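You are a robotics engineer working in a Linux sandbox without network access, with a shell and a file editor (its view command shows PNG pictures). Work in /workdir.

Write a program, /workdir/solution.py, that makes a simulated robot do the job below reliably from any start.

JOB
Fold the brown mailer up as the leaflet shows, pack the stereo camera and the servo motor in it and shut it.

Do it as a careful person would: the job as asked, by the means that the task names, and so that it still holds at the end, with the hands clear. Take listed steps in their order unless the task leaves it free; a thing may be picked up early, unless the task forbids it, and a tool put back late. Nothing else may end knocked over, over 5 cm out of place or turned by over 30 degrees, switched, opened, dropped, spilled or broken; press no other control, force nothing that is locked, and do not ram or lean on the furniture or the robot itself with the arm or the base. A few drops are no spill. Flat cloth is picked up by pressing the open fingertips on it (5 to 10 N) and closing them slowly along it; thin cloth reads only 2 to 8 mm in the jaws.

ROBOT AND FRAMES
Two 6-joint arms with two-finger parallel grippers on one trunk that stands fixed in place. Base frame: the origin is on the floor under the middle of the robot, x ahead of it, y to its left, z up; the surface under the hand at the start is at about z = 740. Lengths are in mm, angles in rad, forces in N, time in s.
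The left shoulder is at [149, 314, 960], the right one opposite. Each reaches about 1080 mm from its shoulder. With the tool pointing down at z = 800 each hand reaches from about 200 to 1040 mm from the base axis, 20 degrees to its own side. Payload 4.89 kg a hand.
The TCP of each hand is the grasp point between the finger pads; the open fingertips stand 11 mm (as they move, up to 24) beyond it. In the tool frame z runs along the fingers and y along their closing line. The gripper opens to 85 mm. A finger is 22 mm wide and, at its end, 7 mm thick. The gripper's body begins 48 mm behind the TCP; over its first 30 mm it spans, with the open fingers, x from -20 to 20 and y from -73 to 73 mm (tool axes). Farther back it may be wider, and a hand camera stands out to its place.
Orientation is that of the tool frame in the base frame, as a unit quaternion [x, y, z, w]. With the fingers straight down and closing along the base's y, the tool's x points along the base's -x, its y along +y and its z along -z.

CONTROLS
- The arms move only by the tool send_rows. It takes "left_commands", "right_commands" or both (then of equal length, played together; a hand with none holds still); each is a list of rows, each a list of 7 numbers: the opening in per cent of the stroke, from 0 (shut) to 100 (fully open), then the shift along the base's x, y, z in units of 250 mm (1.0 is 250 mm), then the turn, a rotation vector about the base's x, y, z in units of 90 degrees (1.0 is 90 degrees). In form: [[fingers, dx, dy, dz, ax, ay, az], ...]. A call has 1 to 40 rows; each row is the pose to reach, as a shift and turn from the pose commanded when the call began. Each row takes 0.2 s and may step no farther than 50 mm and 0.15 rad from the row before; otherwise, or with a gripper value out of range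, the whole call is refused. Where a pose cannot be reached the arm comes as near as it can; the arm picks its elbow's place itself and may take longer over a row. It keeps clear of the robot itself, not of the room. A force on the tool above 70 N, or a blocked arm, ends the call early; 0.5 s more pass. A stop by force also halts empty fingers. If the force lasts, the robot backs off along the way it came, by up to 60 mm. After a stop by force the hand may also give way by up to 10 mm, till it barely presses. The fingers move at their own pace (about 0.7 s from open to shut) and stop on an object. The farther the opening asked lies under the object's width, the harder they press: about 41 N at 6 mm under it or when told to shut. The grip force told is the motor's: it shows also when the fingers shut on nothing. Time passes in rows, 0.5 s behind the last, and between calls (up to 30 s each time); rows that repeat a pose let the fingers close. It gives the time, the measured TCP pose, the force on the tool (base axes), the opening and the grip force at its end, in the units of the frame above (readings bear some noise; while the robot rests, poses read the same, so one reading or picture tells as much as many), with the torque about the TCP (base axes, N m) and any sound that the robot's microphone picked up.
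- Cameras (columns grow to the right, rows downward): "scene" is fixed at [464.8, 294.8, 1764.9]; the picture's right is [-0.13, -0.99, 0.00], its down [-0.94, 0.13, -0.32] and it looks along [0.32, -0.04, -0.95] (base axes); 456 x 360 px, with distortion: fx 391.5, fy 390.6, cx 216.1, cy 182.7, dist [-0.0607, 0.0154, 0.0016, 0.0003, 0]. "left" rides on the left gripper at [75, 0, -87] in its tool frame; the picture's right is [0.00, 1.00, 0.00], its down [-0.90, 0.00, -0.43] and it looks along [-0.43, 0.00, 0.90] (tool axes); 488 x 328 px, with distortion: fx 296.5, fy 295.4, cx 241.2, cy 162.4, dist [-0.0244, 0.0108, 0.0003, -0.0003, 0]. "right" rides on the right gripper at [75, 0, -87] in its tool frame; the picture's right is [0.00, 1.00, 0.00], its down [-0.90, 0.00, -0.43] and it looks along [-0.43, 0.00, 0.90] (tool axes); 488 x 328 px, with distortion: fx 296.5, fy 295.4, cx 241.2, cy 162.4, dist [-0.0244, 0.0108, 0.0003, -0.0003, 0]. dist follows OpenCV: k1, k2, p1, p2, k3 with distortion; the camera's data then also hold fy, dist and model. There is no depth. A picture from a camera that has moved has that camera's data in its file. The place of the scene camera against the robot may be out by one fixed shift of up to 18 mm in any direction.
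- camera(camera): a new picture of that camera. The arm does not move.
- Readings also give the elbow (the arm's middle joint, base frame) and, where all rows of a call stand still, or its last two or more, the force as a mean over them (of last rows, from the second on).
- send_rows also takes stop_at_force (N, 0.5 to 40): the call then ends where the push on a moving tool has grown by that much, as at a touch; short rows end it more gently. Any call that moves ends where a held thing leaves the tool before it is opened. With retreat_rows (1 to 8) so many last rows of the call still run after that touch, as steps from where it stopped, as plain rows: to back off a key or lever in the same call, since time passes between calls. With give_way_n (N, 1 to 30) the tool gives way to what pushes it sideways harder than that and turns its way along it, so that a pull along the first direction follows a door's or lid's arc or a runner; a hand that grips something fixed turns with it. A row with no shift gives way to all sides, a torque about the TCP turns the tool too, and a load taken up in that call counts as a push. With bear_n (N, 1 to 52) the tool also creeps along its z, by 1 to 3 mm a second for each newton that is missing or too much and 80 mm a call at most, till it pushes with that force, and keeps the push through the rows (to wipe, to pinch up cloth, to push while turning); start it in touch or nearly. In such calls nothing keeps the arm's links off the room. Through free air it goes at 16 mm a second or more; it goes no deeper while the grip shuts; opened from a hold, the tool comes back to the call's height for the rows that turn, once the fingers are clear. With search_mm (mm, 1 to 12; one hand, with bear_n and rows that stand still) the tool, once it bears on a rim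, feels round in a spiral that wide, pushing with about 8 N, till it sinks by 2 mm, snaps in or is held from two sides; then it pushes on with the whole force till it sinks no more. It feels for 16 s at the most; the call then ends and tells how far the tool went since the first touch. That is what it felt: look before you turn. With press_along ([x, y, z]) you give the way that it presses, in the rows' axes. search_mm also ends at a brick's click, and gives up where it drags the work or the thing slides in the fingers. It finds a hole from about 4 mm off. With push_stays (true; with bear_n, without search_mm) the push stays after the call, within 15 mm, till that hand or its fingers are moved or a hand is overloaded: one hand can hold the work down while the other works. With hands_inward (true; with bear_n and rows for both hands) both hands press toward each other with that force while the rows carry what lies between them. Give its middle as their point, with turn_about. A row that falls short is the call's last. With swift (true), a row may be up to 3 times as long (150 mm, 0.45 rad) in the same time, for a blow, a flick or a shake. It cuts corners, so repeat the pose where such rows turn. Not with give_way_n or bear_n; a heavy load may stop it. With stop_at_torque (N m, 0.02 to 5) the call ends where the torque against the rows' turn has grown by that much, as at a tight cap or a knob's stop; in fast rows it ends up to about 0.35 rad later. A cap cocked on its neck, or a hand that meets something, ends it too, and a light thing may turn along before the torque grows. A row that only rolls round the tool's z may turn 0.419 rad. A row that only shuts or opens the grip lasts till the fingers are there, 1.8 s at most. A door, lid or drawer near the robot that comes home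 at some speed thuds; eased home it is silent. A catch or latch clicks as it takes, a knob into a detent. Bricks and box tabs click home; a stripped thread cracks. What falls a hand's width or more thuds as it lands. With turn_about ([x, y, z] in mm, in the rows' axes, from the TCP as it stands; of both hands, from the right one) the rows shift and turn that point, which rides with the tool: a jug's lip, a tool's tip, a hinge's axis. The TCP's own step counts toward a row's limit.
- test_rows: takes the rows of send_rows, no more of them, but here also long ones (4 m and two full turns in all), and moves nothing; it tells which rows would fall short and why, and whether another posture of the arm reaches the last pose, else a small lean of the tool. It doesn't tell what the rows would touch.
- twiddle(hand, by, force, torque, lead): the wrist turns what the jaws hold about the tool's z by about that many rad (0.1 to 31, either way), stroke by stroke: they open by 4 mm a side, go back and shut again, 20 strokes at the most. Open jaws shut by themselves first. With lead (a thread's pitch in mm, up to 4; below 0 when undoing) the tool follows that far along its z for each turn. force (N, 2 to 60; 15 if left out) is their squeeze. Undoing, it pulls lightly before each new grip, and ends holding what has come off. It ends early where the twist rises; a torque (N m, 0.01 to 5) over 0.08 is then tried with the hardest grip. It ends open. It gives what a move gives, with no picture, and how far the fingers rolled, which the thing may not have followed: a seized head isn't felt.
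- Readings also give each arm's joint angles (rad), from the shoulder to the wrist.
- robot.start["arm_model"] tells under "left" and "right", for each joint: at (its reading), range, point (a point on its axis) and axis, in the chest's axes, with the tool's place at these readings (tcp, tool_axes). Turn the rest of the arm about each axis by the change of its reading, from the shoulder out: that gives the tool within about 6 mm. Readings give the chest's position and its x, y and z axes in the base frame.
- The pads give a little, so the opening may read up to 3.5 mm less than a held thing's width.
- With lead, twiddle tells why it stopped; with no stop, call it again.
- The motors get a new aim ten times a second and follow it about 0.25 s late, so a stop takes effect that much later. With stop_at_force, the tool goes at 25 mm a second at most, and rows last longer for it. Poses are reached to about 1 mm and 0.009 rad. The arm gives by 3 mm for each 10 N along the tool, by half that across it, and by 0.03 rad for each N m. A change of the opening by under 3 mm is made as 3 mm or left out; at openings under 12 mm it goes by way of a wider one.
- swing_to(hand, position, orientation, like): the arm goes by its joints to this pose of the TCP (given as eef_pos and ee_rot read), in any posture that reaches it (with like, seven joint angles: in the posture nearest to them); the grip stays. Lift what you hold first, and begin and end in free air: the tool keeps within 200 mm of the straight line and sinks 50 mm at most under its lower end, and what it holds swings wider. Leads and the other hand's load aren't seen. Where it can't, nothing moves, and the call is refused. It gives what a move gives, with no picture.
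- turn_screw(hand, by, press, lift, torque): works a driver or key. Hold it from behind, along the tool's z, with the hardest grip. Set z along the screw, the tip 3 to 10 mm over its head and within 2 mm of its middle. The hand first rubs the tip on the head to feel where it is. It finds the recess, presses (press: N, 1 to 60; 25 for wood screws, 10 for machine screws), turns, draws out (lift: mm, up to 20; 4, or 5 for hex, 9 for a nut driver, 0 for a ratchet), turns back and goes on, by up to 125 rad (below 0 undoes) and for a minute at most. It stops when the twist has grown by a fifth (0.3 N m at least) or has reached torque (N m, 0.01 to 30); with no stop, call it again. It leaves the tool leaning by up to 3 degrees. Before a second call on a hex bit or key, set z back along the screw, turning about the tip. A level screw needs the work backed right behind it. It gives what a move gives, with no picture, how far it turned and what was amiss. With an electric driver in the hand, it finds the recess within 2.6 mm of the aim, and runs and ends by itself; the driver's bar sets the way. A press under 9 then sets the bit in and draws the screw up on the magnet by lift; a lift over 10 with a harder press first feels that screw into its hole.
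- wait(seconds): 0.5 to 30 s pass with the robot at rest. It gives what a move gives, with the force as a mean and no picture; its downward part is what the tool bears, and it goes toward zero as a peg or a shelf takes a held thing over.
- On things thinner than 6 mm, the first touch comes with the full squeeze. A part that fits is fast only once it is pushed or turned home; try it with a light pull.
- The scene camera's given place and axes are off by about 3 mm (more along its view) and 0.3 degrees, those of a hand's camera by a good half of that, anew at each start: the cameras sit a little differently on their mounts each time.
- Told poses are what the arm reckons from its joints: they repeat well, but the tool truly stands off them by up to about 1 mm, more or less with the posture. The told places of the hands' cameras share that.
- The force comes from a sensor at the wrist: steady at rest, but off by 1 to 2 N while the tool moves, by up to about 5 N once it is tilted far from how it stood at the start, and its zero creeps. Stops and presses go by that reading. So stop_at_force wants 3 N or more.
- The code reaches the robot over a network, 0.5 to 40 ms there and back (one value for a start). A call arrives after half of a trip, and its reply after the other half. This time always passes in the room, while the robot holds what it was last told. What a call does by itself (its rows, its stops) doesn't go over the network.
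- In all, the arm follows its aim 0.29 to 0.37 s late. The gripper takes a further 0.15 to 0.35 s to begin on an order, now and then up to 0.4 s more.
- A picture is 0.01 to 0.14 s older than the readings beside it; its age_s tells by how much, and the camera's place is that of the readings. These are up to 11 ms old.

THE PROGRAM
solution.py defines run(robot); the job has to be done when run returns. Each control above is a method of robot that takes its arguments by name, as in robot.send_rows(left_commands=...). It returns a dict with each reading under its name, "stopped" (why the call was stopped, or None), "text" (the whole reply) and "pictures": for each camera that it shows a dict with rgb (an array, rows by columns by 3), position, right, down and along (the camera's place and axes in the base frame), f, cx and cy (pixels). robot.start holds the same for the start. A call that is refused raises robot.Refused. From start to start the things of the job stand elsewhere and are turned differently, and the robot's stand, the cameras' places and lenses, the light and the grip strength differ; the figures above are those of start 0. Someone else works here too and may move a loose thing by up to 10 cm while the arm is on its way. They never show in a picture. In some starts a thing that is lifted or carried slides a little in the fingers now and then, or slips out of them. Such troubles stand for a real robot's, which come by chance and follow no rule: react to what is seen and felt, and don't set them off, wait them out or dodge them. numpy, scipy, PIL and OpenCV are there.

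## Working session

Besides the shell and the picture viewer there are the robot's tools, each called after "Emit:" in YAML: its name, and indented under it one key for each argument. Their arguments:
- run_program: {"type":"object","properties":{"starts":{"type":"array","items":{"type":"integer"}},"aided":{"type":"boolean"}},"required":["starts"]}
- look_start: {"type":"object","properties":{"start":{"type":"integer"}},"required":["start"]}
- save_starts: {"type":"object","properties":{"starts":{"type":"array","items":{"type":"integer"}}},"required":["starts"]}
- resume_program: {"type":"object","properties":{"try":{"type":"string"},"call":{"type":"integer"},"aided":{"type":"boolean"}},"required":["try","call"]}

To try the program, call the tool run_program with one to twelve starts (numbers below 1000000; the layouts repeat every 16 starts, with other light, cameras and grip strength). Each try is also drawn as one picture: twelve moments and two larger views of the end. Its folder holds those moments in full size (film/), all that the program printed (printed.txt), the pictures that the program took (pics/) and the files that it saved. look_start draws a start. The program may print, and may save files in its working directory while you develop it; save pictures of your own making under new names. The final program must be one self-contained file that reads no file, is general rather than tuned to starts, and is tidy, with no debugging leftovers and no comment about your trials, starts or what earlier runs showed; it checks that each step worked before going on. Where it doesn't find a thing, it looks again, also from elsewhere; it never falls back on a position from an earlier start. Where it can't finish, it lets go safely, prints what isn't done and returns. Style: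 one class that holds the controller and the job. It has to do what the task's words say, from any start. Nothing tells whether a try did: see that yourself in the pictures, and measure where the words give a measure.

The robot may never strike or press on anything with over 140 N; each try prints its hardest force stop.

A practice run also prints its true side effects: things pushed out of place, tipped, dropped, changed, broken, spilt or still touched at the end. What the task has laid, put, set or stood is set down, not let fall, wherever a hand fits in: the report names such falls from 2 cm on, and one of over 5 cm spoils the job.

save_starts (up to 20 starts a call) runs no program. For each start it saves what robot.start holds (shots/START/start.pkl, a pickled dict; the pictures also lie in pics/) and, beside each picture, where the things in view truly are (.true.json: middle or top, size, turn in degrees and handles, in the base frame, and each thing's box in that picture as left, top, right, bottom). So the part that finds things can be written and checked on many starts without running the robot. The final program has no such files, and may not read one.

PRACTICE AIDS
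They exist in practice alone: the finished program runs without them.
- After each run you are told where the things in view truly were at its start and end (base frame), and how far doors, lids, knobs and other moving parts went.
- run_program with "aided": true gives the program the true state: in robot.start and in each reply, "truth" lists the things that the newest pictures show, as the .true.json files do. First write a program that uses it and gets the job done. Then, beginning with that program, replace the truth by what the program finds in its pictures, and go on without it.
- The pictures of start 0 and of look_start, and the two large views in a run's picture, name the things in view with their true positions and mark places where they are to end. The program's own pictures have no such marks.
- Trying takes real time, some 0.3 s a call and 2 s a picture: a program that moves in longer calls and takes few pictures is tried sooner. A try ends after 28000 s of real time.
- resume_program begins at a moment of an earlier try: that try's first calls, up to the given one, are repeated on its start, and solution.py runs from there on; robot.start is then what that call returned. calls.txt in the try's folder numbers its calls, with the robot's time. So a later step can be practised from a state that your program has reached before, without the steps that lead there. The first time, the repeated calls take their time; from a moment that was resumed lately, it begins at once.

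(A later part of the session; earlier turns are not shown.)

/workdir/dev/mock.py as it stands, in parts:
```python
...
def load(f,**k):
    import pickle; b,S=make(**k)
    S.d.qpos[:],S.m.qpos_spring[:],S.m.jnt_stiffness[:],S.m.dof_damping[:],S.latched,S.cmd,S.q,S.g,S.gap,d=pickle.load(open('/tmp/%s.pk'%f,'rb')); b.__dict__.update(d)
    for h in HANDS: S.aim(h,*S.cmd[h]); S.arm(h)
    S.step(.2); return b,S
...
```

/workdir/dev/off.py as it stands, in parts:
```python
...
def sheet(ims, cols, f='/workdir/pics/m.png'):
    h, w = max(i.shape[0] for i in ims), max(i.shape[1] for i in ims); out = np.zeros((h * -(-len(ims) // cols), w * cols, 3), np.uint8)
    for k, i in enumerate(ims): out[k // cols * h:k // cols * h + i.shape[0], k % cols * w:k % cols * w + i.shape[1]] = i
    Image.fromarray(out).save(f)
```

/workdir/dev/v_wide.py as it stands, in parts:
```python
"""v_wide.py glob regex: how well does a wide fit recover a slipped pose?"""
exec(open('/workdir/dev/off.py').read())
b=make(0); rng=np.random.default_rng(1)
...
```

```bash
cd /workdir && sed -n 12,48p runs/069_start38/log.txt | cut -c1-150; grep -H 'handle.*wing' runs/0[456]*/log.txt | cut -c1-90
```

```text
== bring_blank call 20 t 44
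  handle 191 left wing 1.0 1.0 31 spot [430.   5.]
  fit22 tip_up l 0.88/43 moved [-0.4  0.4 -0.1] err [0.2 0.  0.3]  |
  fit29 started l 0.74/91 moved [ 1.4 -0.4  0.2] err [ 1.6 -0.4 -0.5] lw17/22 |
  fit39 find_mailer l 1.00/220 moved [ 5.5 -1.3 -2.5] err [-0.5 -0.4  0.5]  |
== fold_front_wall call 39 t 100
  fit44 fold_front_wall r 1.00/430 moved [ 0.2  0.7 -0.2] err [-0.3  0.4  0.3]  | [ 0.2  1.6  3.4 -0.1  0.  -0. ]
  fit46 pin_base r 0.89/75 moved [-1.1 -0.3 -0.2] err [-1.4  0.   0.1]  |
   wait 51
  fit53 start_front_wall l 0.81/48 moved [ 1.4 -0.3  0.3] err [-0.1 -0.2  0.4]  |
  fit61 started l 0.87/98 moved [-1.3  3.7 -0.2] err [-0.2 -1.5  0.2]  |
== fold_back_wall call 66 t 162
  fit73 steady r 0.94/147 moved [-0.4 -4.  -0.5] err [ 0.2  0.6 -0.2]  |
  fit81 tip_up l 0.98/57 moved [-0.7  0.7 -0.2] err [-1.6  1.2 -0.5]  |
  fit88 started l 0.93/128 moved [ 0.7 -0.4  0.1] err [-0.9  0.8 -0.3]  |
== fold_left_ears call 95 t 229
  fit98 steady l 0.79/122 moved [-0.4 -0.6  0.2] err [-0.3  0.2 -0.1]  |
== fold_right_ears call 116 t 284
  fit119 steady l 0.80/135 moved [ 0.3 -0.2  0.4] err [-0.   1.   0.3] lw30/37 |
== raise_side_walls call 143 t 355
  fit146 steady r 0.85/135 moved [-0.1 -0.9 -0.5] err [-0.1  0.1 -0.2]  |
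  fit148 tip_up r 0.76/53 moved [-0.3  1.1 -0. ] err [-0.5  1.2 -0.2]  |
  fit155 started r 0.71/95 moved [-0.7 -0.1 -0. ] err [-0.2  1.2 -0.2]  |
  fit164 steady r 0.80/132 moved [ 0.   0.7 -0.5] err [-2.1  1.7  0.2]  |
  fit174 tip_up l 0.94/65 moved [ 0.8 -0.8  0.7] err [-0.4  1.  -0.1]  |
  fit181 started l 0.85/113 moved [ 0.1 -0.3 -0. ] err [-1.2  0.6 -0.1]  |
== lock_right_wall call 188 t 455
  fit194 steady l 0.77/140 moved [-1.6 -1.1  3. ] err [ 0.2  0.7 -0.2]  |
  fit196 right_walls l 0.93/110 moved [ 0.3 -0.4  0.2] err [ 0.5  0.3 -0. ]  |
  fit201 right_walls l 0.96/78 moved [-0.1 -0.1 -0. ] err [ 0.4  0.2 -0. ]  |lw18
  fit204 roll_side r 0.74/145 moved [ 0.1  0.  -0.2] err [ 0.6  0.2 -0.2] l-3/-8 |lw16
   [210] heard: click, click
== lock_left_wall call 211 t 508
  fit214 roll_side l 0.69/173 moved [-1.1  1.   0.4] err [-0.5  0.2  0.1]  |lw17
   [219] heard: click, click
== pack_camera call 224 t 545
  fit227 find_mailer l 0.84/209 moved [-0.3 -1.2  0.1] err [-0.8  0.   0.2]  |lw85
runs/055_start19/log.txt:  handle 152 right wing 1.0 1.0 31 spot [465. 100.]
runs/069_start38/log.txt:  handle 191 left wing 1.0 1.0 31 spot [430.   5.]
```

```bash
cd /workdir && python3 - <<'EOF'
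exec(open('/workdir/dev/off.py').read())
ims=[]
for f in ['runs/069_start41/look_232.pk','runs/069_start41/look_252.pk','runs/072_start38/look_280.pk','runs/072_start38/look_278.pk','runs/072_start38/look_283.pk','runs/072_start38/look_298.pk']:
    d=pickle.load(open(f,'rb')); im=np.clip(d['shot']['rgb'].astype(np.float32)*190,0,255).astype(np.uint8).copy(); cv2.putText(im,f[5:],(3,15),0,.5,(255,255,0)); ims.append(im)
sheet(ims,3,'/tmp/m.png')
EOF
```

```text
(no output)
```

View /tmp/m.png

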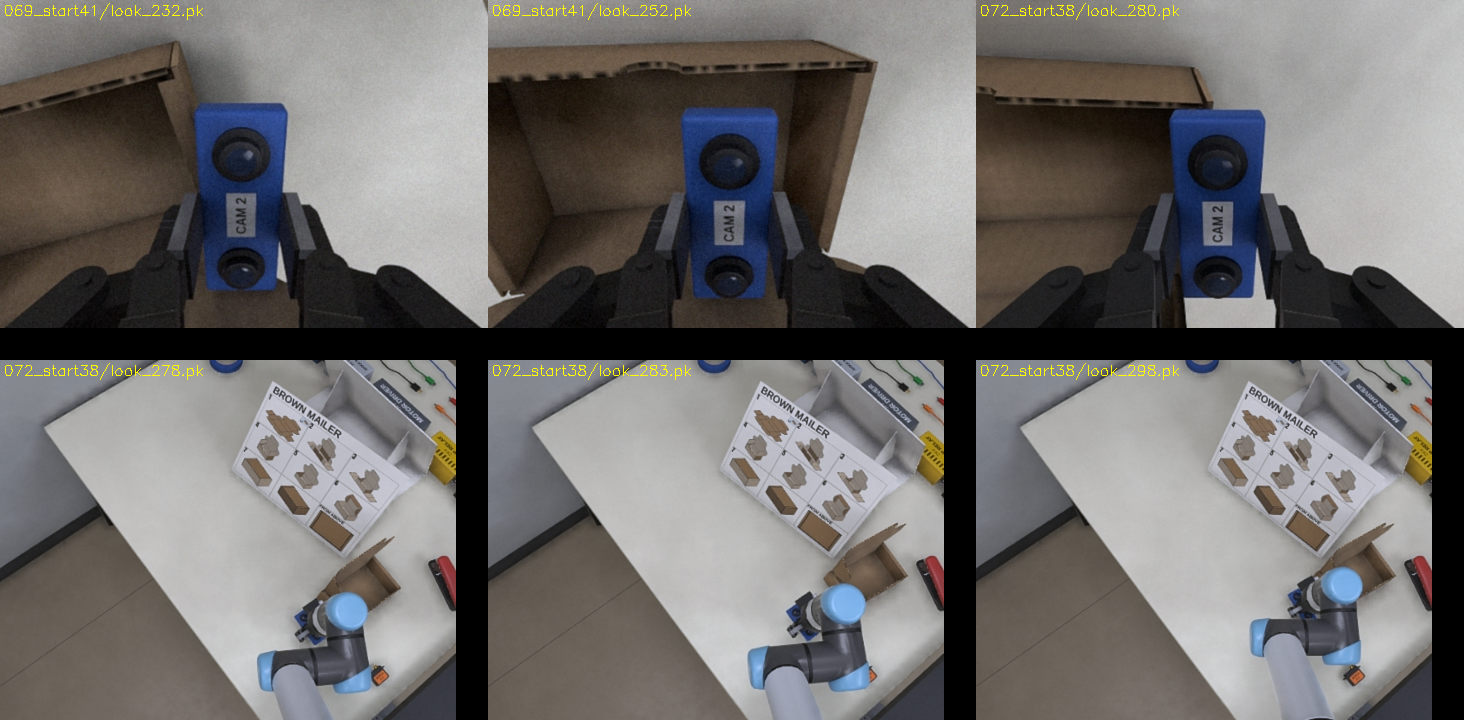

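```bash
cd /workdir; ls; wc -l src/*; cat src/a_head.py src/b_motion.py
```

```text
dev
pics
runs
shots
solution.py
src
src_045
src_055
src_064
start0
  163 src/a_head.py
  180 src/b_motion.py
  279 src/c_see.py
  113 src/d_bring.py
  321 src/e_fold.py
  165 src/f_pack.py
   90 src/g_shut.py
   99 src/h_job.py
 1410 total
"""Folds the brown mailer, packs the stereo camera and the servo motor in it and shuts it.

Lengths are in mm and angles in degrees unless said otherwise.  The mailer's frame has its origin in the
middle of the base panel, u to the mailer's right, v toward the lid and w up.  Points on the card are
given as they lie on the flat blank.  A hand's pose is that of the middle between its fingertips.
"""
import re

import cv2
import numpy as np
from scipy.spatial.transform import Rotation

HANDS = ("left", "right")
SIDE = {"left": -1, "right": 1}
OTHER = {"left": "right", "right": "left"}
U, V, W = np.eye(3)
OPEN = 85.0
HALF_CARD = 1.5
FINGER = 6.5
STARTED = 11
CAMERA, SERVO = "stereo camera", "servo motor"
ITEM_OUTLINES = {name: np.array([(x, y, 0), (-x, y, 0), (-x, -y, 0), (x, -y, 0)]) for name, x, y in ((CAMERA, 45, 17), (SERVO, 27, 22))}
SERVO_PLACE = np.array([25.0, -178, -HALF_CARD])
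MAP_CORNER, MAP_CELLS, MAP_CELL = np.array([100, -700]), (260, 340), 5


def sin(degrees):
    return np.sin(np.radians(degrees))


def cos(degrees):
    return np.cos(np.radians(degrees))


def unit(vector):
    return np.asarray(vector, float) / np.linalg.norm(vector)


def shift(*vector):
    pose = np.eye(4)
    pose[:3, 3] = np.ravel(vector)
    return pose


def spin(axis, degrees, about=(0, 0, 0)):
    pose = np.eye(4)
    pose[:3, :3] = cv2.Rodrigues(unit(axis) * np.radians(degrees))[0]
    pose[:3, 3] = about - pose[:3, :3] @ about
    return pose


def frame(origin, along, camera):
    """The hand's pose with the fingers pointing `along` and its camera on the side `camera`."""
    z = unit(along)
    y = unit(np.cross(z, camera))
    pose = shift(origin)
    pose[:3, :3] = np.column_stack([np.cross(y, z), y, z])
    return pose


def apply(pose, points):
    return np.asarray(points, float) @ pose[:3, :3].T + pose[:3, 3]


def nudge(offset):
    """The pose for a small shift (the first three numbers) and a small turn in degrees (the last three)."""
    pose = shift(offset[:3])
    pose[:3, :3] = cv2.Rodrigues(np.radians(offset[3:6]))[0]
    return pose


def placed(x, y, z, yaw):
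    return shift(x, y, z) @ spin(W, yaw)


def level(azimuth):
    return np.array([cos(azimuth), sin(azimuth), 0.0])


def heading(pose):
    return np.degrees(np.arctan2(pose[1, 0], pose[0, 0]))


def wrapped(degrees):
    return (degrees + 180) % 360 - 180


def turn_between(first, second):
    return Rotation.from_matrix(second[:3, :3] @ first[:3, :3].T).as_rotvec()


def tip_reach(gap):
    """How far the fingertips stand beyond the TCP: they swing forward as the gripper shuts."""
    return 11 + 57.15 * (np.sqrt(1 - (gap / 114.3 - 0.103) ** 2) - 0.767)


def hues(colours):
    """How much warmer than the table these colours are, and how light."""
    return np.log((colours[..., 0] + 1e-3) / (colours[..., 2] + 1e-3)), colours.mean(-1)


def disc(radius):
    return cv2.getStructuringElement(cv2.MORPH_ELLIPSE, (2 * int(radius) + 1,) * 2)


def blobs(mask):
    return cv2.findContours(mask, cv2.RETR_EXTERNAL, cv2.CHAIN_APPROX_SIMPLE)[0]


def creases():
    """For each panel of the blank: the panel it hangs on, a point on the crease and the crease's axis."""
    table = {"front": (None, -54 * V, -U), "back": (None, 54 * V, U),
             "lid": ("back", 113 * V, U), "tuck": ("lid", 217.5 * V, U)}
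    for side, s in SIDE.items():
        for name, parent, u in (("front ear", "front", 85), ("back ear", "back", 85), ("wing", "lid", 77),
                                ("outer", None, 88), ("top", side + " outer", 147), ("inner", side + " top", 154)):
            table[f"{side} {name}"] = (parent, s * u * U, -s * V)
    return table


def outlines():
    """For each panel of the blank (None is the base): the corners of its outline."""
    halves = {None: [(88, -54), (88, 54)], "back": [(85, 54), (85, 113)], "lid": [(77, 113), (77, 217.5)],
              "front": [(0, -102.5), (7, -105.5), (10, -112.5), (85, -112.5), (85, -54)],
              "tuck": [(73, 217.5), (73, 251), (71.5, 258.5), (67, 265), (60.5, 269), (53, 270.5)]}
    table = {name: half + [(-u, v) for u, v in half[::-1] if u] for name, half in halves.items()}
    ear = [(85, 56), (131, 56), (134.5, 59), (134.5, 95), (108, 109.5), (85, 111)]
    inner = [(154, 51), (211, 48), (211, 36), (213.5, 35), (213.5, 20), (211, 19)]
    right = {"front ear": [(u, -v) for u, v in ear], "back ear": ear,
             "wing": [(77, 116), (83, 116.5), (98, 126), (114, 141), (126.5, 160), (126.5, 194), (77, 211)],
             "outer": [(88, -55), (147, -55), (147, 55), (88, 55)], "top": [(147, -52), (154, -52), (154, 52), (147, 52)],
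             "inner": inner + [(u, -v) for u, v in inner[::-1]]}
    for side, s in SIDE.items():
        table.update({f"{side} {name}": [(s * u, v) for u, v in corners] for name, corners in right.items()})
    return {name: np.array([(u, v, 0.0) for u, v in corners]) for name, corners in table.items()}


def edge_marks(corners, spacing=6):
    """Points along an outline, away from its corners, and the outward direction at each."""
    points, outward = [], []
    ahead = np.roll(corners, -1, axis=0) - corners
    sense = np.sign(np.cross(corners, ahead)[:, 2].sum())
    for corner, edge in zip(corners, ahead):
        count = int(np.linalg.norm(edge) / spacing)
        points += [corner + (k + 0.5) / count * edge for k in range(count)]
        outward += [sense * np.cross(unit(edge), W)] * count
    return np.array(points), np.array(outward)


CREASES = creases()
OUTLINES = outlines()
RIM = np.vstack([edge_marks(corners, 18)[0].reshape(-1, 3) for corners in OUTLINES.values()] + list(OUTLINES.values()))
MARKS = {name: edge_marks(corners) for name, corners in OUTLINES.items()}


def flap(name):
    """Where a flap is best started: a point on its crease, the way to its edge and how far that is."""
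    if name == "front":
        return np.array([-42.0, -54, 0]), -V, 58.5
    side, kind = name.split(" ", 1)
    u, v, length = {"back ear": (85, 77, 49.5), "inner": (154, 0, 57), "wing": (77, 177, 49.5)}[kind]
    return np.array([SIDE[side] * u, v, 0.0]), SIDE[side] * U, length


class MailerPacker:
    def __init__(self, robot):
        self.robot = robot
        self.now = dict(robot.start)
        self.arms = robot.start["arm_model"]
        self.aim = {hand: self.measured(hand) for hand in HANDS}
        self.gap = {hand: min(OPEN, self.now[hand + "_finger_gap"]) for hand in HANDS}
        self.table = 740.0
        self.box = self.spot = shift(700, 0, self.table + HALF_CARD)
        self.folds = dict.fromkeys(CREASES, 0.0)
        self.clicks, self.pushing = 0, set()
        self.unloaded = {hand: self.force(hand) for hand in HANDS}
        self.items, self.packed, self.casts, self.maps, self.seen = {}, {}, {}, {}, {}
        self.mounts = {camera: np.zeros(6) for camera in (*HANDS, "scene")}

    # ------------------------------------------------------------------ arms

    def measured(self, hand):
        pose = shift(self.now[hand + "_eef_pos"])
        pose[:3, :3] = Rotation.from_quat(self.now[hand + "_ee_rot"]).as_matrix()
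        return pose

    def tips(self, hand):
        return self.aim[hand] @ shift(tip_reach(self.gap[hand]) * W)

    def force(self, hand):
        return np.array(self.now[hand + "_force"], float)

    def chain(self, hand, joints):
        """The TCP's pose at these joint angles (rad), with a point on each joint's axis and the axes."""
        arm = self.arms[hand]
        pose, points, axes = shift(self.now["chest position"]), [], []
        for k, angle in zip((0, 1, 3, 4, 5, 6), joints):
            point, axis = np.array(arm["point"][k]), np.array(arm["axis"][k])
            points.append(apply(pose, point))
            axes.append(pose[:3, :3] @ axis)
            pose = pose @ spin(axis, np.degrees(angle - arm["at"][k]), point)
        tool = frame(arm["tcp"], arm["tool_axes"][2], arm["tool_axes"][0])
        return pose @ tool, np.array(points), np.array(axes)

    def joints_for(self, hand, tcp):
        """Joint angles for a pose of the TCP in the arm's starting posture, or None where it is out of reach."""
        joints = np.delete(self.arms[hand]["at"], 2).astype(float)
        for _ in range(40):
            pose, points, axes = self.chain(hand, joints)
            z = pose[:3, 2]
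            error = np.r_[(tcp[:3, 3] - pose[:3, 3]) / 300, np.cross(z, tcp[:3, 2])]
            if np.abs(error).max() < 1e-3:
                roll = turn_between(pose, tcp) @ axes[5]
                joints[5] = (joints[5] + roll + np.pi) % (2 * np.pi) - np.pi
                return joints
            slope = np.hstack([np.cross(axes, pose[:3, 3] - points) / 300, axes - np.outer(axes @ z, z)])[:5].T
            step = np.linalg.solve(slope.T @ slope + 1e-4 * np.eye(5), slope.T @ error)
            joints[:5] += step * min(1, 0.35 / np.abs(step).max())
        return None

    def rows_for(self, hand, way, step, turn):
        """Cuts a list of (pose, gap) into short steps."""
        last, rows = self.tips(hand), []
        for pose, gap in way:
            move, rotation = pose[:3, 3] - last[:3, 3], turn_between(last, pose)
            swing = 24 * np.linalg.norm(rotation)
            count = int(np.ceil(max(np.linalg.norm(move) / step, (np.linalg.norm(move) + swing) / 36,
                                    np.degrees(np.linalg.norm(rotation)) / turn, 1) - 1e-6))
            for part in np.arange(1, count + 1) / count:
                row = shift(last[:3, 3] + part * move)
                row[:3, :3] = cv2.Rodrigues(part * rotation)[0] @ last[:3, :3]
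                rows.append((row, gap))
            last = pose
        return rows

    def move(self, ways, step=36, turn=8, carrying=False, **options):
        """Plays a list of (pose, gap) for one or both hands.  Gives the reason of an early stop, or None.
        Card that moves in the jaws is reported as lost; that ends the move only if the hand is `carrying`."""
        rows = {hand: self.rows_for(hand, way, step, turn) for hand, way in ways.items()}
        while any(rows.values()):
            count = min(40, max(map(len, rows.values())))
            parts = {hand: [(pose @ shift(-tip_reach(gap) * W), gap) for pose, gap in (way + way[-1:] * count)[:count]]
                     for hand, way in rows.items() if way}
            commands = {hand + "_commands": [
                [float(np.clip(100 * gap / OPEN, 0, 100))]
                + ((pose[:3, 3] - self.aim[hand][:3, 3]) / 250).tolist()
                + (turn_between(self.aim[hand], pose) / (np.pi / 2)).tolist() for pose, gap in part]
                for hand, part in parts.items()}
            self.now.update(self.robot.send_rows(**commands, **options))
            self.clicks += self.now["text"].count("click")
            stop, row = self.now["stopped"], re.search(r"stopped in row (\d+)", self.now["text"])
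            done = min(count, int(row[1])) if stop and row else count
            for hand, part in parts.items():
                self.aim[hand], self.gap[hand] = part[done - 1]
            if stop:
                rows = {hand: rows[hand][min(done, len(rows[hand])) - 1:] if rows.get(hand) else [(self.tips(hand), self.gap[hand])]
                        for hand in HANDS if hand in rows or hand not in self.pushing}
            else:
                rows = {hand: way[done:] for hand, way in rows.items()}
            for hand in HANDS:
                if stop or hand in parts and hand in self.pushing:
                    self.aim[hand] = self.measured(hand)
            self.pushing -= set(parts)
            if stop and (carrying or "left the tool" not in self.now["text"]):
                return stop
            rows = {hand: self.rows_for(hand, way, step, turn) for hand, way in rows.items()}
        return None

    def push_down(self, hand, newtons):
        """The hand keeps pushing down with this force until it is moved again."""
        self.move({hand: [(self.tips(hand), self.gap[hand])] * 8}, bear_n=float(newtons + self.unloaded[hand][2]),
                  press_along=[0, 0, -1], push_stays=True)
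        self.pushing.add(hand)

    def grip(self, hand, gap):
        self.move({hand: [(self.tips(hand), gap)] * 4})

    def back_off(self, hand, distance, gap=None):
        self.move({hand: [(self.tips(hand) @ shift(-distance * W), self.gap[hand] if gap is None else gap)]})

    def route(self, hand, goal, gap, via=()):
        """A way through free air over the points `via`; the hand turns as its joints allow."""
        start = self.tips(hand)
        first = np.delete(self.now[hand + "_joint angles"], 2)
        last = self.joints_for(hand, goal @ shift(-tip_reach(gap) * W))
        if last is None:
            raise RuntimeError(f"the {hand} hand can't reach its place")
        corners = np.array([start[:3, 3], *via, goal[:3, 3]])
        lengths = np.r_[0, np.cumsum(np.linalg.norm(np.diff(corners, axis=0), axis=1) + 1e-6)]
        count = int(max(lengths[-1] / 30, np.abs(last - first).max() / 0.1, 1)) + 1
        way = []
        for part in np.arange(1, count) / count:
            pose = self.chain(hand, first + part * (last - first))[0]
            pose[:3, 3] = [np.interp(part * lengths[-1], lengths, axis) for axis in corners.T]
            way.append((pose, gap))
        return way + [(goal, gap)]

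    def travel(self, hand, goal, gap, via=()):
        """Goes to a pose in free air.  There the hand must stand where it is aimed, which sets the aim right."""
        if self.move({hand: self.route(hand, goal, gap, via)}):
            raise RuntimeError(f"the {hand} hand met something on its way")
        off = np.linalg.inv(self.aim[hand]) @ self.measured(hand)
        if "out of reach" not in self.now["text"] and (np.linalg.norm(off[:3, 3]) > 1.6 or np.linalg.norm(turn_between(off, np.eye(4))) > 0.02):
            self.now.update(self.robot.wait(seconds=0.5))
            self.aim[hand] = self.measured(hand)
            self.move({hand: [(goal, gap)]})
        self.unloaded[hand] = self.force(hand)

    def fly(self, hand, goal, gap):
        """Up, across and down, well over the things that lie on the table."""
        ends = [self.tips(hand)[:3, 3], goal[:3, 3]]
        self.travel(hand, goal, gap, [(*end[:2], max(end[2], self.table + 130)) for end in ends])

    def park(self, *hands):
        """Takes the hands up and aside, out of the scene camera's view."""
        ways = {}
        for hand in hands:
            goal = frame((370, -490 * SIDE[hand], self.table + 350), -W, -U)
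            ways[hand] = self.route(hand, goal, OPEN, [(*self.tips(hand)[:2, 3], max(self.tips(hand)[2, 3], self.table + 300))])
        self.move(ways)

    def hazards(self, hand, poses):
        """The hazard and the wrist's roll for poses that follow one another, as far as the arm can follow them."""
        found = []
        for pose in poses:
            hazard = self.hazard(hand, pose)
            roll = self.joints_for(hand, pose @ shift(-18 * W))[5] if np.isfinite(hazard) else np.nan
            if np.isnan(roll) or found and abs(roll - found[-1][1]) > np.pi:
                break
            found.append((hazard, roll))
        return found

    def hazard(self, hand, tips):
        """What speaks against a pose of the hand: 0 where the arm reaches it easily and clear of tall things."""
        joints = self.joints_for(hand, tips @ shift(-18 * W))
        if joints is None or joints[2] < 0.38 or abs(joints[5]) > 2.98:
            return np.inf
        points = self.chain(hand, joints)[1]
        body = np.vstack([apply(tips, [(0, 0, 0), (0, 50, -75), (0, -50, -75), (82, 0, -124), (0, 0, -160), (0, 0, -242)]), points[3:5]])
        radius = np.array([20, 30, 30, 25, 50, 55, 65, 60])
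        low = body[:, 2] - radius < self.table + 280
        return np.sum(low * np.maximum(0, radius + 15 - self.room("tall", body))) + max(0, 280 - np.linalg.norm((points[5] - points[0])[:2]))
```

```bash
cd /workdir; cat src/c_see.py
```

```text
    # ------------------------------------------------------------------ seeing

    def panel(self, name, folds=None):
        """Where the points of a panel of the flat blank stand, with the creases as they are or at `folds`."""
        if name is None:
            return self.box
        parent, point, axis = CREASES[name]
        return self.panel(parent, folds) @ spin(axis, {**self.folds, **(folds or {})}[name], point)

    def picture(self, camera):
        return self.prepared(camera, self.robot.camera(camera=camera)["pictures"][camera])

    def prepared(self, camera, shot):
        """A picture with the camera's pose, and with its colours given as multiples of the table's.  A camera's
        colour cast is taken from its first picture, in which the table is the large pale thing."""
        pose = shift(shot["position"])
        pose[:3, :3] = np.column_stack([shot["right"], shot["down"], shot["along"]])
        rgb = np.asarray(shot["rgb"], np.float32) + 2
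        soft = cv2.blur(rgb, (5, 5)).reshape(-1, 3)
        if camera not in self.casts:
            pale = soft[soft.sum(1) >= np.percentile(soft.sum(1), 70)]
            self.casts[camera] = np.median(pale / pale.mean(1, keepdims=True), axis=0)
        warmth, light = hues(soft / self.casts[camera])
        bare = np.abs(warmth) < 0.06
        exposure = max(np.percentile(light[bare], 80) if bare.mean() > 0.03 else 0, 0.9 * np.percentile(light, 80))
        return {**shot, "camera": camera, "pose": pose, "rgb": (rgb / self.casts[camera] / exposure).astype(np.float32)}

    def pixels(self, shot, points):
        local = apply(np.linalg.inv(shot["pose"] @ nudge(self.mounts[shot["camera"]])), points)
        x, y = (local[..., k] / np.maximum(local[..., 2], 10) for k in (0, 1))
        k1, k2, p1, p2, k3 = shot.get("dist", np.zeros(5))
        r2 = np.minimum(x * x + y * y, 1.5)
        radial = 1 + k1 * r2 + k2 * r2 ** 2 + k3 * r2 ** 3
        return np.stack([shot["cx"] + shot["f"] * (x * radial + 2 * p1 * x * y + p2 * (r2 + 2 * x * x)),
                         shot["cy"] + shot.get("fy", shot["f"]) * (y * radial + p1 * (r2 + 2 * y * y) + 2 * p2 * x * y)], -1)

    def sample(self, shot, pixels):
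        """The colours at these pixels; black outside the picture."""
        return cv2.remap(shot["rgb"], np.clip(pixels, -9, 9999).astype(np.float32), None, cv2.INTER_LINEAR)

    def plan_view(self, shot, corner, cells, cell, height=0.0):
        """The picture as seen from straight above: rows run along y and columns along x, from `corner`."""
        x, y = np.meshgrid(corner[0] + cell * np.arange(cells[0]), corner[1] + cell * np.arange(cells[1]))
        return self.sample(shot, self.pixels(shot, np.stack([x, y, np.full(x.shape, self.table + height)], -1)))

    def silhouette(self, shape, place):
        """A mask of the mailer; `place` turns points of the base frame into pixels of the mask."""
        mask = np.zeros(shape, np.uint8)
        for name, corners in OUTLINES.items():
            faces = place(apply(self.panel(name), np.vstack([corners + HALF_CARD * W, corners - HALF_CARD * W])))
            cv2.fillConvexPoly(mask, cv2.convexHull(np.round(np.clip(faces, -3000, 3000) * 8).astype(np.int32)), 1, shift=3)
        return mask

    def spot_mailer(self, shot):
        """Searches the whole scene picture for the mailer's silhouette and takes that as its rough pose."""
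        warmth, light = hues(self.plan_view(shot, MAP_CORNER, MAP_CELLS, MAP_CELL))
        card = np.where(light > 0.2, np.clip((warmth - 0.2) / 0.12, -1, 1), 0).astype(np.float32)
        eye, start, half, best = shot["pose"][:3, 3], self.box, 290 // MAP_CELL, (-np.inf,)

        def on_table(points):
            flat = eye[:2] + (points[:, :2] - eye[:2]) * (self.table - eye[2]) / (points[:, 2:] - eye[2])
            return (flat - start[:2, 3]) / MAP_CELL + half

        for yaw in range(0, 360, 3):
            self.box = shift(start[:3, 3]) @ spin(W, yaw)
            mask = self.silhouette((2 * half + 1,) * 2, on_table)
            pattern = (mask - 0.7 * (cv2.dilate(mask, np.ones((9, 9), np.uint8)) - mask)).astype(np.float32)
            score = cv2.filter2D(card, -1, pattern / np.abs(pattern).sum(), borderType=cv2.BORDER_CONSTANT)
            _, top, _, cell = cv2.minMaxLoc(score)
            best = max(best, (top, yaw, cell))
        top, yaw, cell = best
        self.box = shift(*(MAP_CORNER + MAP_CELL * np.array(cell)), self.table + HALF_CARD) @ spin(W, yaw) if top > 0.4 else start
        return top

    def find_edges(self, shot, reach):
        """Follows the silhouette that the mailer should have and looks up to `reach` mm to both sides of it for
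        the step from card to table.  Gives the marks found on each panel, their pixels and the edges' normals."""
        mask = self.silhouette(shot["rgb"].shape[:2], lambda points: self.pixels(shot, points))
        found, tried = {}, 0
        for name, (points, outward) in MARKS.items():
            pose = self.panel(name)
            at, ahead, above, outside = (self.pixels(shot, apply(pose, points + step)) for step in (0, np.cross(W, outward), W, outward))
            normal = (ahead - at)[:, ::-1] * (1, -1)
            normal /= np.linalg.norm(normal, axis=1, keepdims=True) + 1e-9
            normal *= np.where(((outside - at) * normal).sum(1) < 0, -1, 1)[:, None]
            marks = points + HALF_CARD * np.sign(((above - at) * normal).sum(1))[:, None] * W
            at = self.pixels(shot, apply(pose, marks))
            scale = shot["f"] / np.linalg.norm(apply(pose, marks) - shot["pose"][:3, 3], axis=1)
            probe = np.round(at + 3 * normal).astype(int)
            keep = ((at > 5) & (at < np.array(mask.shape[::-1]) - 6)).all(1)
            keep[keep] = mask[probe[keep, 1], probe[keep, 0]] == 0
            if not keep.any():
                continue
            marks, at, normal = marks[keep], at[keep], normal[keep]
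            span = max(2, reach * np.median(scale[keep]))
            offsets = np.arange(-int(2 * span) - 7, int(2 * span) + 8) / 2
            lines = at[:, None] + offsets[:, None] * normal[:, None]
            colours = np.mean([self.sample(shot, lines + k * normal[:, None, ::-1] * (1, -1)) for k in (-1, 0, 1)], axis=0)
            warmth, light = hues(colours)
            clear = colours[..., 2] - 0.7 * colours[..., 0]
            rise = clear[:, 9:-5] - clear[:, 5:-9]
            valid = (warmth[:, :-14] > 0.2) & (warmth[:, 14:] < 0.12) & (light[:, :-14] > 0.08) & (light[:, 14:] > 0.4)
            peak = np.argmax(np.where(valid, rise, -1), axis=1)
            rows = np.flatnonzero(valid[np.arange(len(peak)), peak])
            tried += (light[:, len(offsets) // 2] > 0.25).sum()
            near = clear[rows[:, None], peak[rows, None] + 7 + np.arange(-5, 6)]
            share = np.clip((near - near[:, :1]) / np.maximum(near[:, -1:] - near[:, :1], 0.03), -0.2, 1.2)
            offset = offsets[peak[rows] + 7] + 2.75 - share.sum(1) / 2
            if len(rows):
                found[name] = marks[rows], at[rows] + offset[:, None] * normal[rows], normal[rows]
        return found, tried

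    def fit_mailer(self, shots, play=4.0, calibrate=()):
        """Fits the mailer's pose and folds to its edges in the pictures, and the mounts of the cameras named in
        `calibrate`.  `play` is how far the mailer may be off.  Gives the share and number of edges that fit."""
        box, folds, mounts = self.box, dict(self.folds), dict(self.mounts)
        spread = np.r_[play, play, play / 2, [1.3 if folds[name] in (0, 90) else 9 for name in CREASES],
                       np.ravel([[12] * 3 + [0.35] * 3 if camera == "scene" else [1.8] * 3 + [0.2] * 3 for camera in calibrate])]
        state = np.zeros(len(spread))

        def adopt(values):
            self.box = box @ nudge(np.r_[values[:2], 0, 0, 0, values[2]])
            self.folds = {name: folds[name] + change for name, change in zip(CREASES, values[3:])}
            for camera, change in zip(calibrate, values[3 + len(CREASES):].reshape(-1, 6)):
                self.mounts[camera] = mounts[camera] + change

        def misses(values):
            adopt(values)
            return np.concatenate([[]] + [((self.pixels(shot, apply(self.panel(name), marks)) - at) * normal).sum(1)
                                          for shot, (found, _) in zip(shots, edges) for name, (marks, at, normal) in found.items()])

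        for reach in (3 * play + 4, 2 * play + 2, play + 2, 3, 2):
            adopt(state)
            edges = [self.find_edges(shot, reach) for shot in shots]
            miss = misses(state)
            slope = np.column_stack([(misses(state + 0.05 * step) - miss) / 0.05 for step in np.eye(len(state))])
            step = np.zeros(len(state))
            for width in np.geomspace(reach, max(0.6, reach / 8), 12):
                weight = 1 / (1 + ((miss + slope @ step) / width) ** 2) ** 2 / max(1, width) ** 2
                information = slope.T @ (slope * weight[:, None]) + np.diag(spread ** -2.0)
                step = -np.linalg.solve(information, slope.T @ (weight * miss) + state / spread ** 2)
            state += step
        good = (np.abs(misses(state)) < 1.5).sum()
        doubt = np.sqrt(np.diag(np.linalg.inv(information)))
        self.seen = {name: self.folds[name] for name, error in zip(CREASES, doubt[3:]) if error < 4}
        self.folds = folds
        return good / max(1, sum(tried for _, tried in edges)), good

    def find_item(self, shot, name, near=None):
        """The pose of the stereo camera (a blue bar) or the servo (black, with an orange label), or None.
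        Unless it is sought `near` a place, it has to lie by itself on the table."""
        corner, cells, cell = (MAP_CORNER, 3 * np.array(MAP_CELLS), MAP_CELL / 3) if near is None else (near[:2] - 160, (320, 320), 1)
        colours = self.plan_view(shot, corner, cells, cell, 18 if name == SERVO else 10)
        warmth, light = hues(colours)
        green = colours[..., 1] / (colours[..., 0] + 1e-3)
        mask = (warmth > 0.55) & (green > 0.44) & (green < 0.72) & (light > 0.25) if name == SERVO else (warmth < -0.55) & (light > 0.06)

        def shades(pose, points):
            return hues(self.sample(shot, self.pixels(shot, apply(pose, points))))

        best = (0.9, None)
        for blob in blobs(cv2.morphologyEx(mask.astype(np.uint8), cv2.MORPH_CLOSE, disc(3 / cell))):
            middle, sides, angle = cv2.minAreaRect(blob)
            misfit = np.abs(np.log((np.sort(sides)[::-1] + 1) * cell / ((33, 21) if name == SERVO else (92, 38)))).max()
            if misfit > 0.6:
                continue
            pose = shift(*(corner + cell * np.array(middle)), self.table) @ spin(W, angle + 90 * (sides[0] < sides[1]))
            if name == SERVO:
                warmth, light = shades(pose, [[(u, s * v, 12) for u in range(-14, 15, 2) for v in range(13, 24)] for s in (1, -1)])
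                pose = pose @ spin(W, 180 * np.argmin((light + np.clip(warmth, 0, 0.5)).mean(1))) @ shift(8.5 * V)
                misfit += max(0, 0.5 - (light < 0.45).mean(1).max())
            if near is None:
                half = ITEM_OUTLINES[name][0] + 25
                warmth, light = shades(pose, [[(half[0] * cos(turn), half[1] * sin(turn), 0) for turn in range(0, 360, 10)]])
                misfit += 1.2 * np.mean((light < 0.5) | (warmth < -0.1) | (warmth > 0.4))
            best = (misfit, pose) if misfit < best[0] else best
        return best[1]

    def map_table(self, shots):
        """Maps how far each place is from the table's edge, from other things on it and from tall things."""
        ours = self.silhouette(MAP_CELLS[::-1], lambda points: (points[:, :2] - MAP_CORNER) / MAP_CELL)
        for name, pose in self.items.items():
            cv2.fillConvexPoly(ours, np.round((apply(pose, ITEM_OUTLINES[name])[:, :2] - MAP_CORNER) / MAP_CELL).astype(np.int32), 1)
        ours, bare, lit = cv2.dilate(ours, disc(4)), np.zeros_like(ours), np.zeros_like(ours)
        for shot in shots:
            warmth, light = hues(cv2.GaussianBlur(self.plan_view(shot, MAP_CORNER, MAP_CELLS, MAP_CELL), (0, 0), 0.6))
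            plain = (np.abs(warmth) < 0.085) & (cv2.morphologyEx(light, cv2.MORPH_GRADIENT, disc(1)) < 0.085)
            for mask, least in ((bare, 0.33), (lit, 0.57)):
                mask |= cv2.morphologyEx((plain & (light > least)).astype(np.uint8) | ours, cv2.MORPH_OPEN, disc(6))
        lit &= cv2.drawContours(np.zeros_like(lit), [max(blobs(lit), key=cv2.contourArea)], 0, 1, -1) & (1 - ours)
        top = cv2.dilate(cv2.fillConvexPoly(np.zeros_like(lit), cv2.convexHull(cv2.findNonZero(lit)), 1), disc(1))
        things = cv2.morphologyEx(cv2.erode(top, disc(3)) & (1 - cv2.dilate(bare, disc(1))), cv2.MORPH_OPEN, disc(2))
        tall = cv2.drawContours(np.zeros_like(bare), [blob for blob in blobs(things) if cv2.contourArea(blob) * MAP_CELL ** 2 > 25000], -1, 1, -1)
        self.maps = {name: MAP_CELL * (cv2.distanceTransform(free, cv2.DIST_L2, 5) - cv2.distanceTransform(1 - free, cv2.DIST_L2, 5)).clip(-200, 200)
                     for name, free in (("edge", top), ("things", 1 - things), ("tall", 1 - tall))}

    def room(self, kind, points):
        cells = np.clip(np.round((np.asarray(points)[..., :2] - MAP_CORNER) / MAP_CELL), 0, np.array(MAP_CELLS) - 1).astype(int)
        return self.maps[kind][cells[..., 1], cells[..., 0]]

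    def look_down(self, hand, target, azimuth, height=400):
        """A picture of a place on the table from above, with the camera on the side `azimuth` of it."""
        side = level(azimuth)
        self.fly(hand, frame(np.r_[target[:2], self.table + height - 98] + (0.36 * height - 75) * side, -W, side), OPEN)
        return self.picture(hand)

    def view_mailer(self, hand, turn=0):
        """A picture of the mailer from above, from the shoulder's side of it or `turn` degrees round from there."""
        middle = apply(self.box, 45 * V)
        home = np.array(self.arms[hand]["point"][0]) + self.now["chest position"] - middle
        return self.look_down(hand, middle, np.degrees(np.arctan2(home[1], home[0])) + turn * SIDE[hand])

    def sight(self, shot, play=3.0):
        """Corrects the mailer's pose by a picture.  Tells whether the picture shows it about where it should be."""
        box = self.box
        share, count = self.fit_mailer([shot], play)
        if share < 0.5 or count < 22:
            self.box, self.seen = box, {}
        return bool(self.seen)

    def find_mailer(self, hand):
        """Measures the mailer's pose from above; where it isn't there, the scene camera looks for it first."""
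        for turn in (-30, 30, -30):
            shot = self.view_mailer(hand, turn)
            if self.sight(shot, 7):
                return shot
            self.park(hand)
            scene = self.picture("scene")
            self.spot_mailer(scene)
            self.sight(scene, 5)
        raise RuntimeError("the mailer isn't to be found")

    def mailer_moved(self):
        """Whether the scene camera shows the mailer a little way from where it was.  If so, that is its new pose."""
        box, scene = self.box, self.picture("scene")
        self.spot_mailer(scene)
        off = np.linalg.inv(box) @ self.box
        if 18 < np.linalg.norm(off[:2, 3]) < 160 and abs(heading(off)) < 50:
            self.sight(scene, 5)
            return True
        self.box = box
        return False

    def calibrate(self, hand, play):
        """Looks at the blank from two sides, which tells its pose and how the hand's camera sits on its mount."""
        shots = [self.view_mailer(hand, turn) for turn in (55, -55)]
        self.mounts[hand] = np.zeros(6)
        share, count = self.fit_mailer(shots, play, [hand])
        if share > 0.6 and count > 150 and np.abs(self.mounts[hand][:3]).max() < 7:
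            return True
        self.mounts[hand] = np.zeros(6)
        return False

    def survey(self):
        """Finds the blank and the two items, sets the scene camera right by the hand's, and maps the table."""
        for _ in range(4):
            self.park(*HANDS)
            scene = self.picture("scene")
            near = self.look_down("left", (420, 0), 110)
            if self.spot_mailer(scene) < 0.4:
                continue
            self.fit_mailer([scene], 5)
            rough = self.box
            if self.calibrate("left", 10) and np.linalg.norm((self.box - rough)[:3, 3]) < 32:
                break
        else:
            raise RuntimeError("the blank isn't to be found")
        self.mounts["scene"][:3] += (self.box - rough)[:3, 3] @ scene["pose"][:3, :3]
        self.fit_mailer([scene], 1, ["scene"])
        self.note_items(near, scene)
        self.map_table([scene, near])

    def note_items(self, *shots):
        for name in ITEM_OUTLINES:
            for shot in shots:
                pose = self.find_item(shot, name)
                if pose is not None:
                    self.items[name] = pose
```

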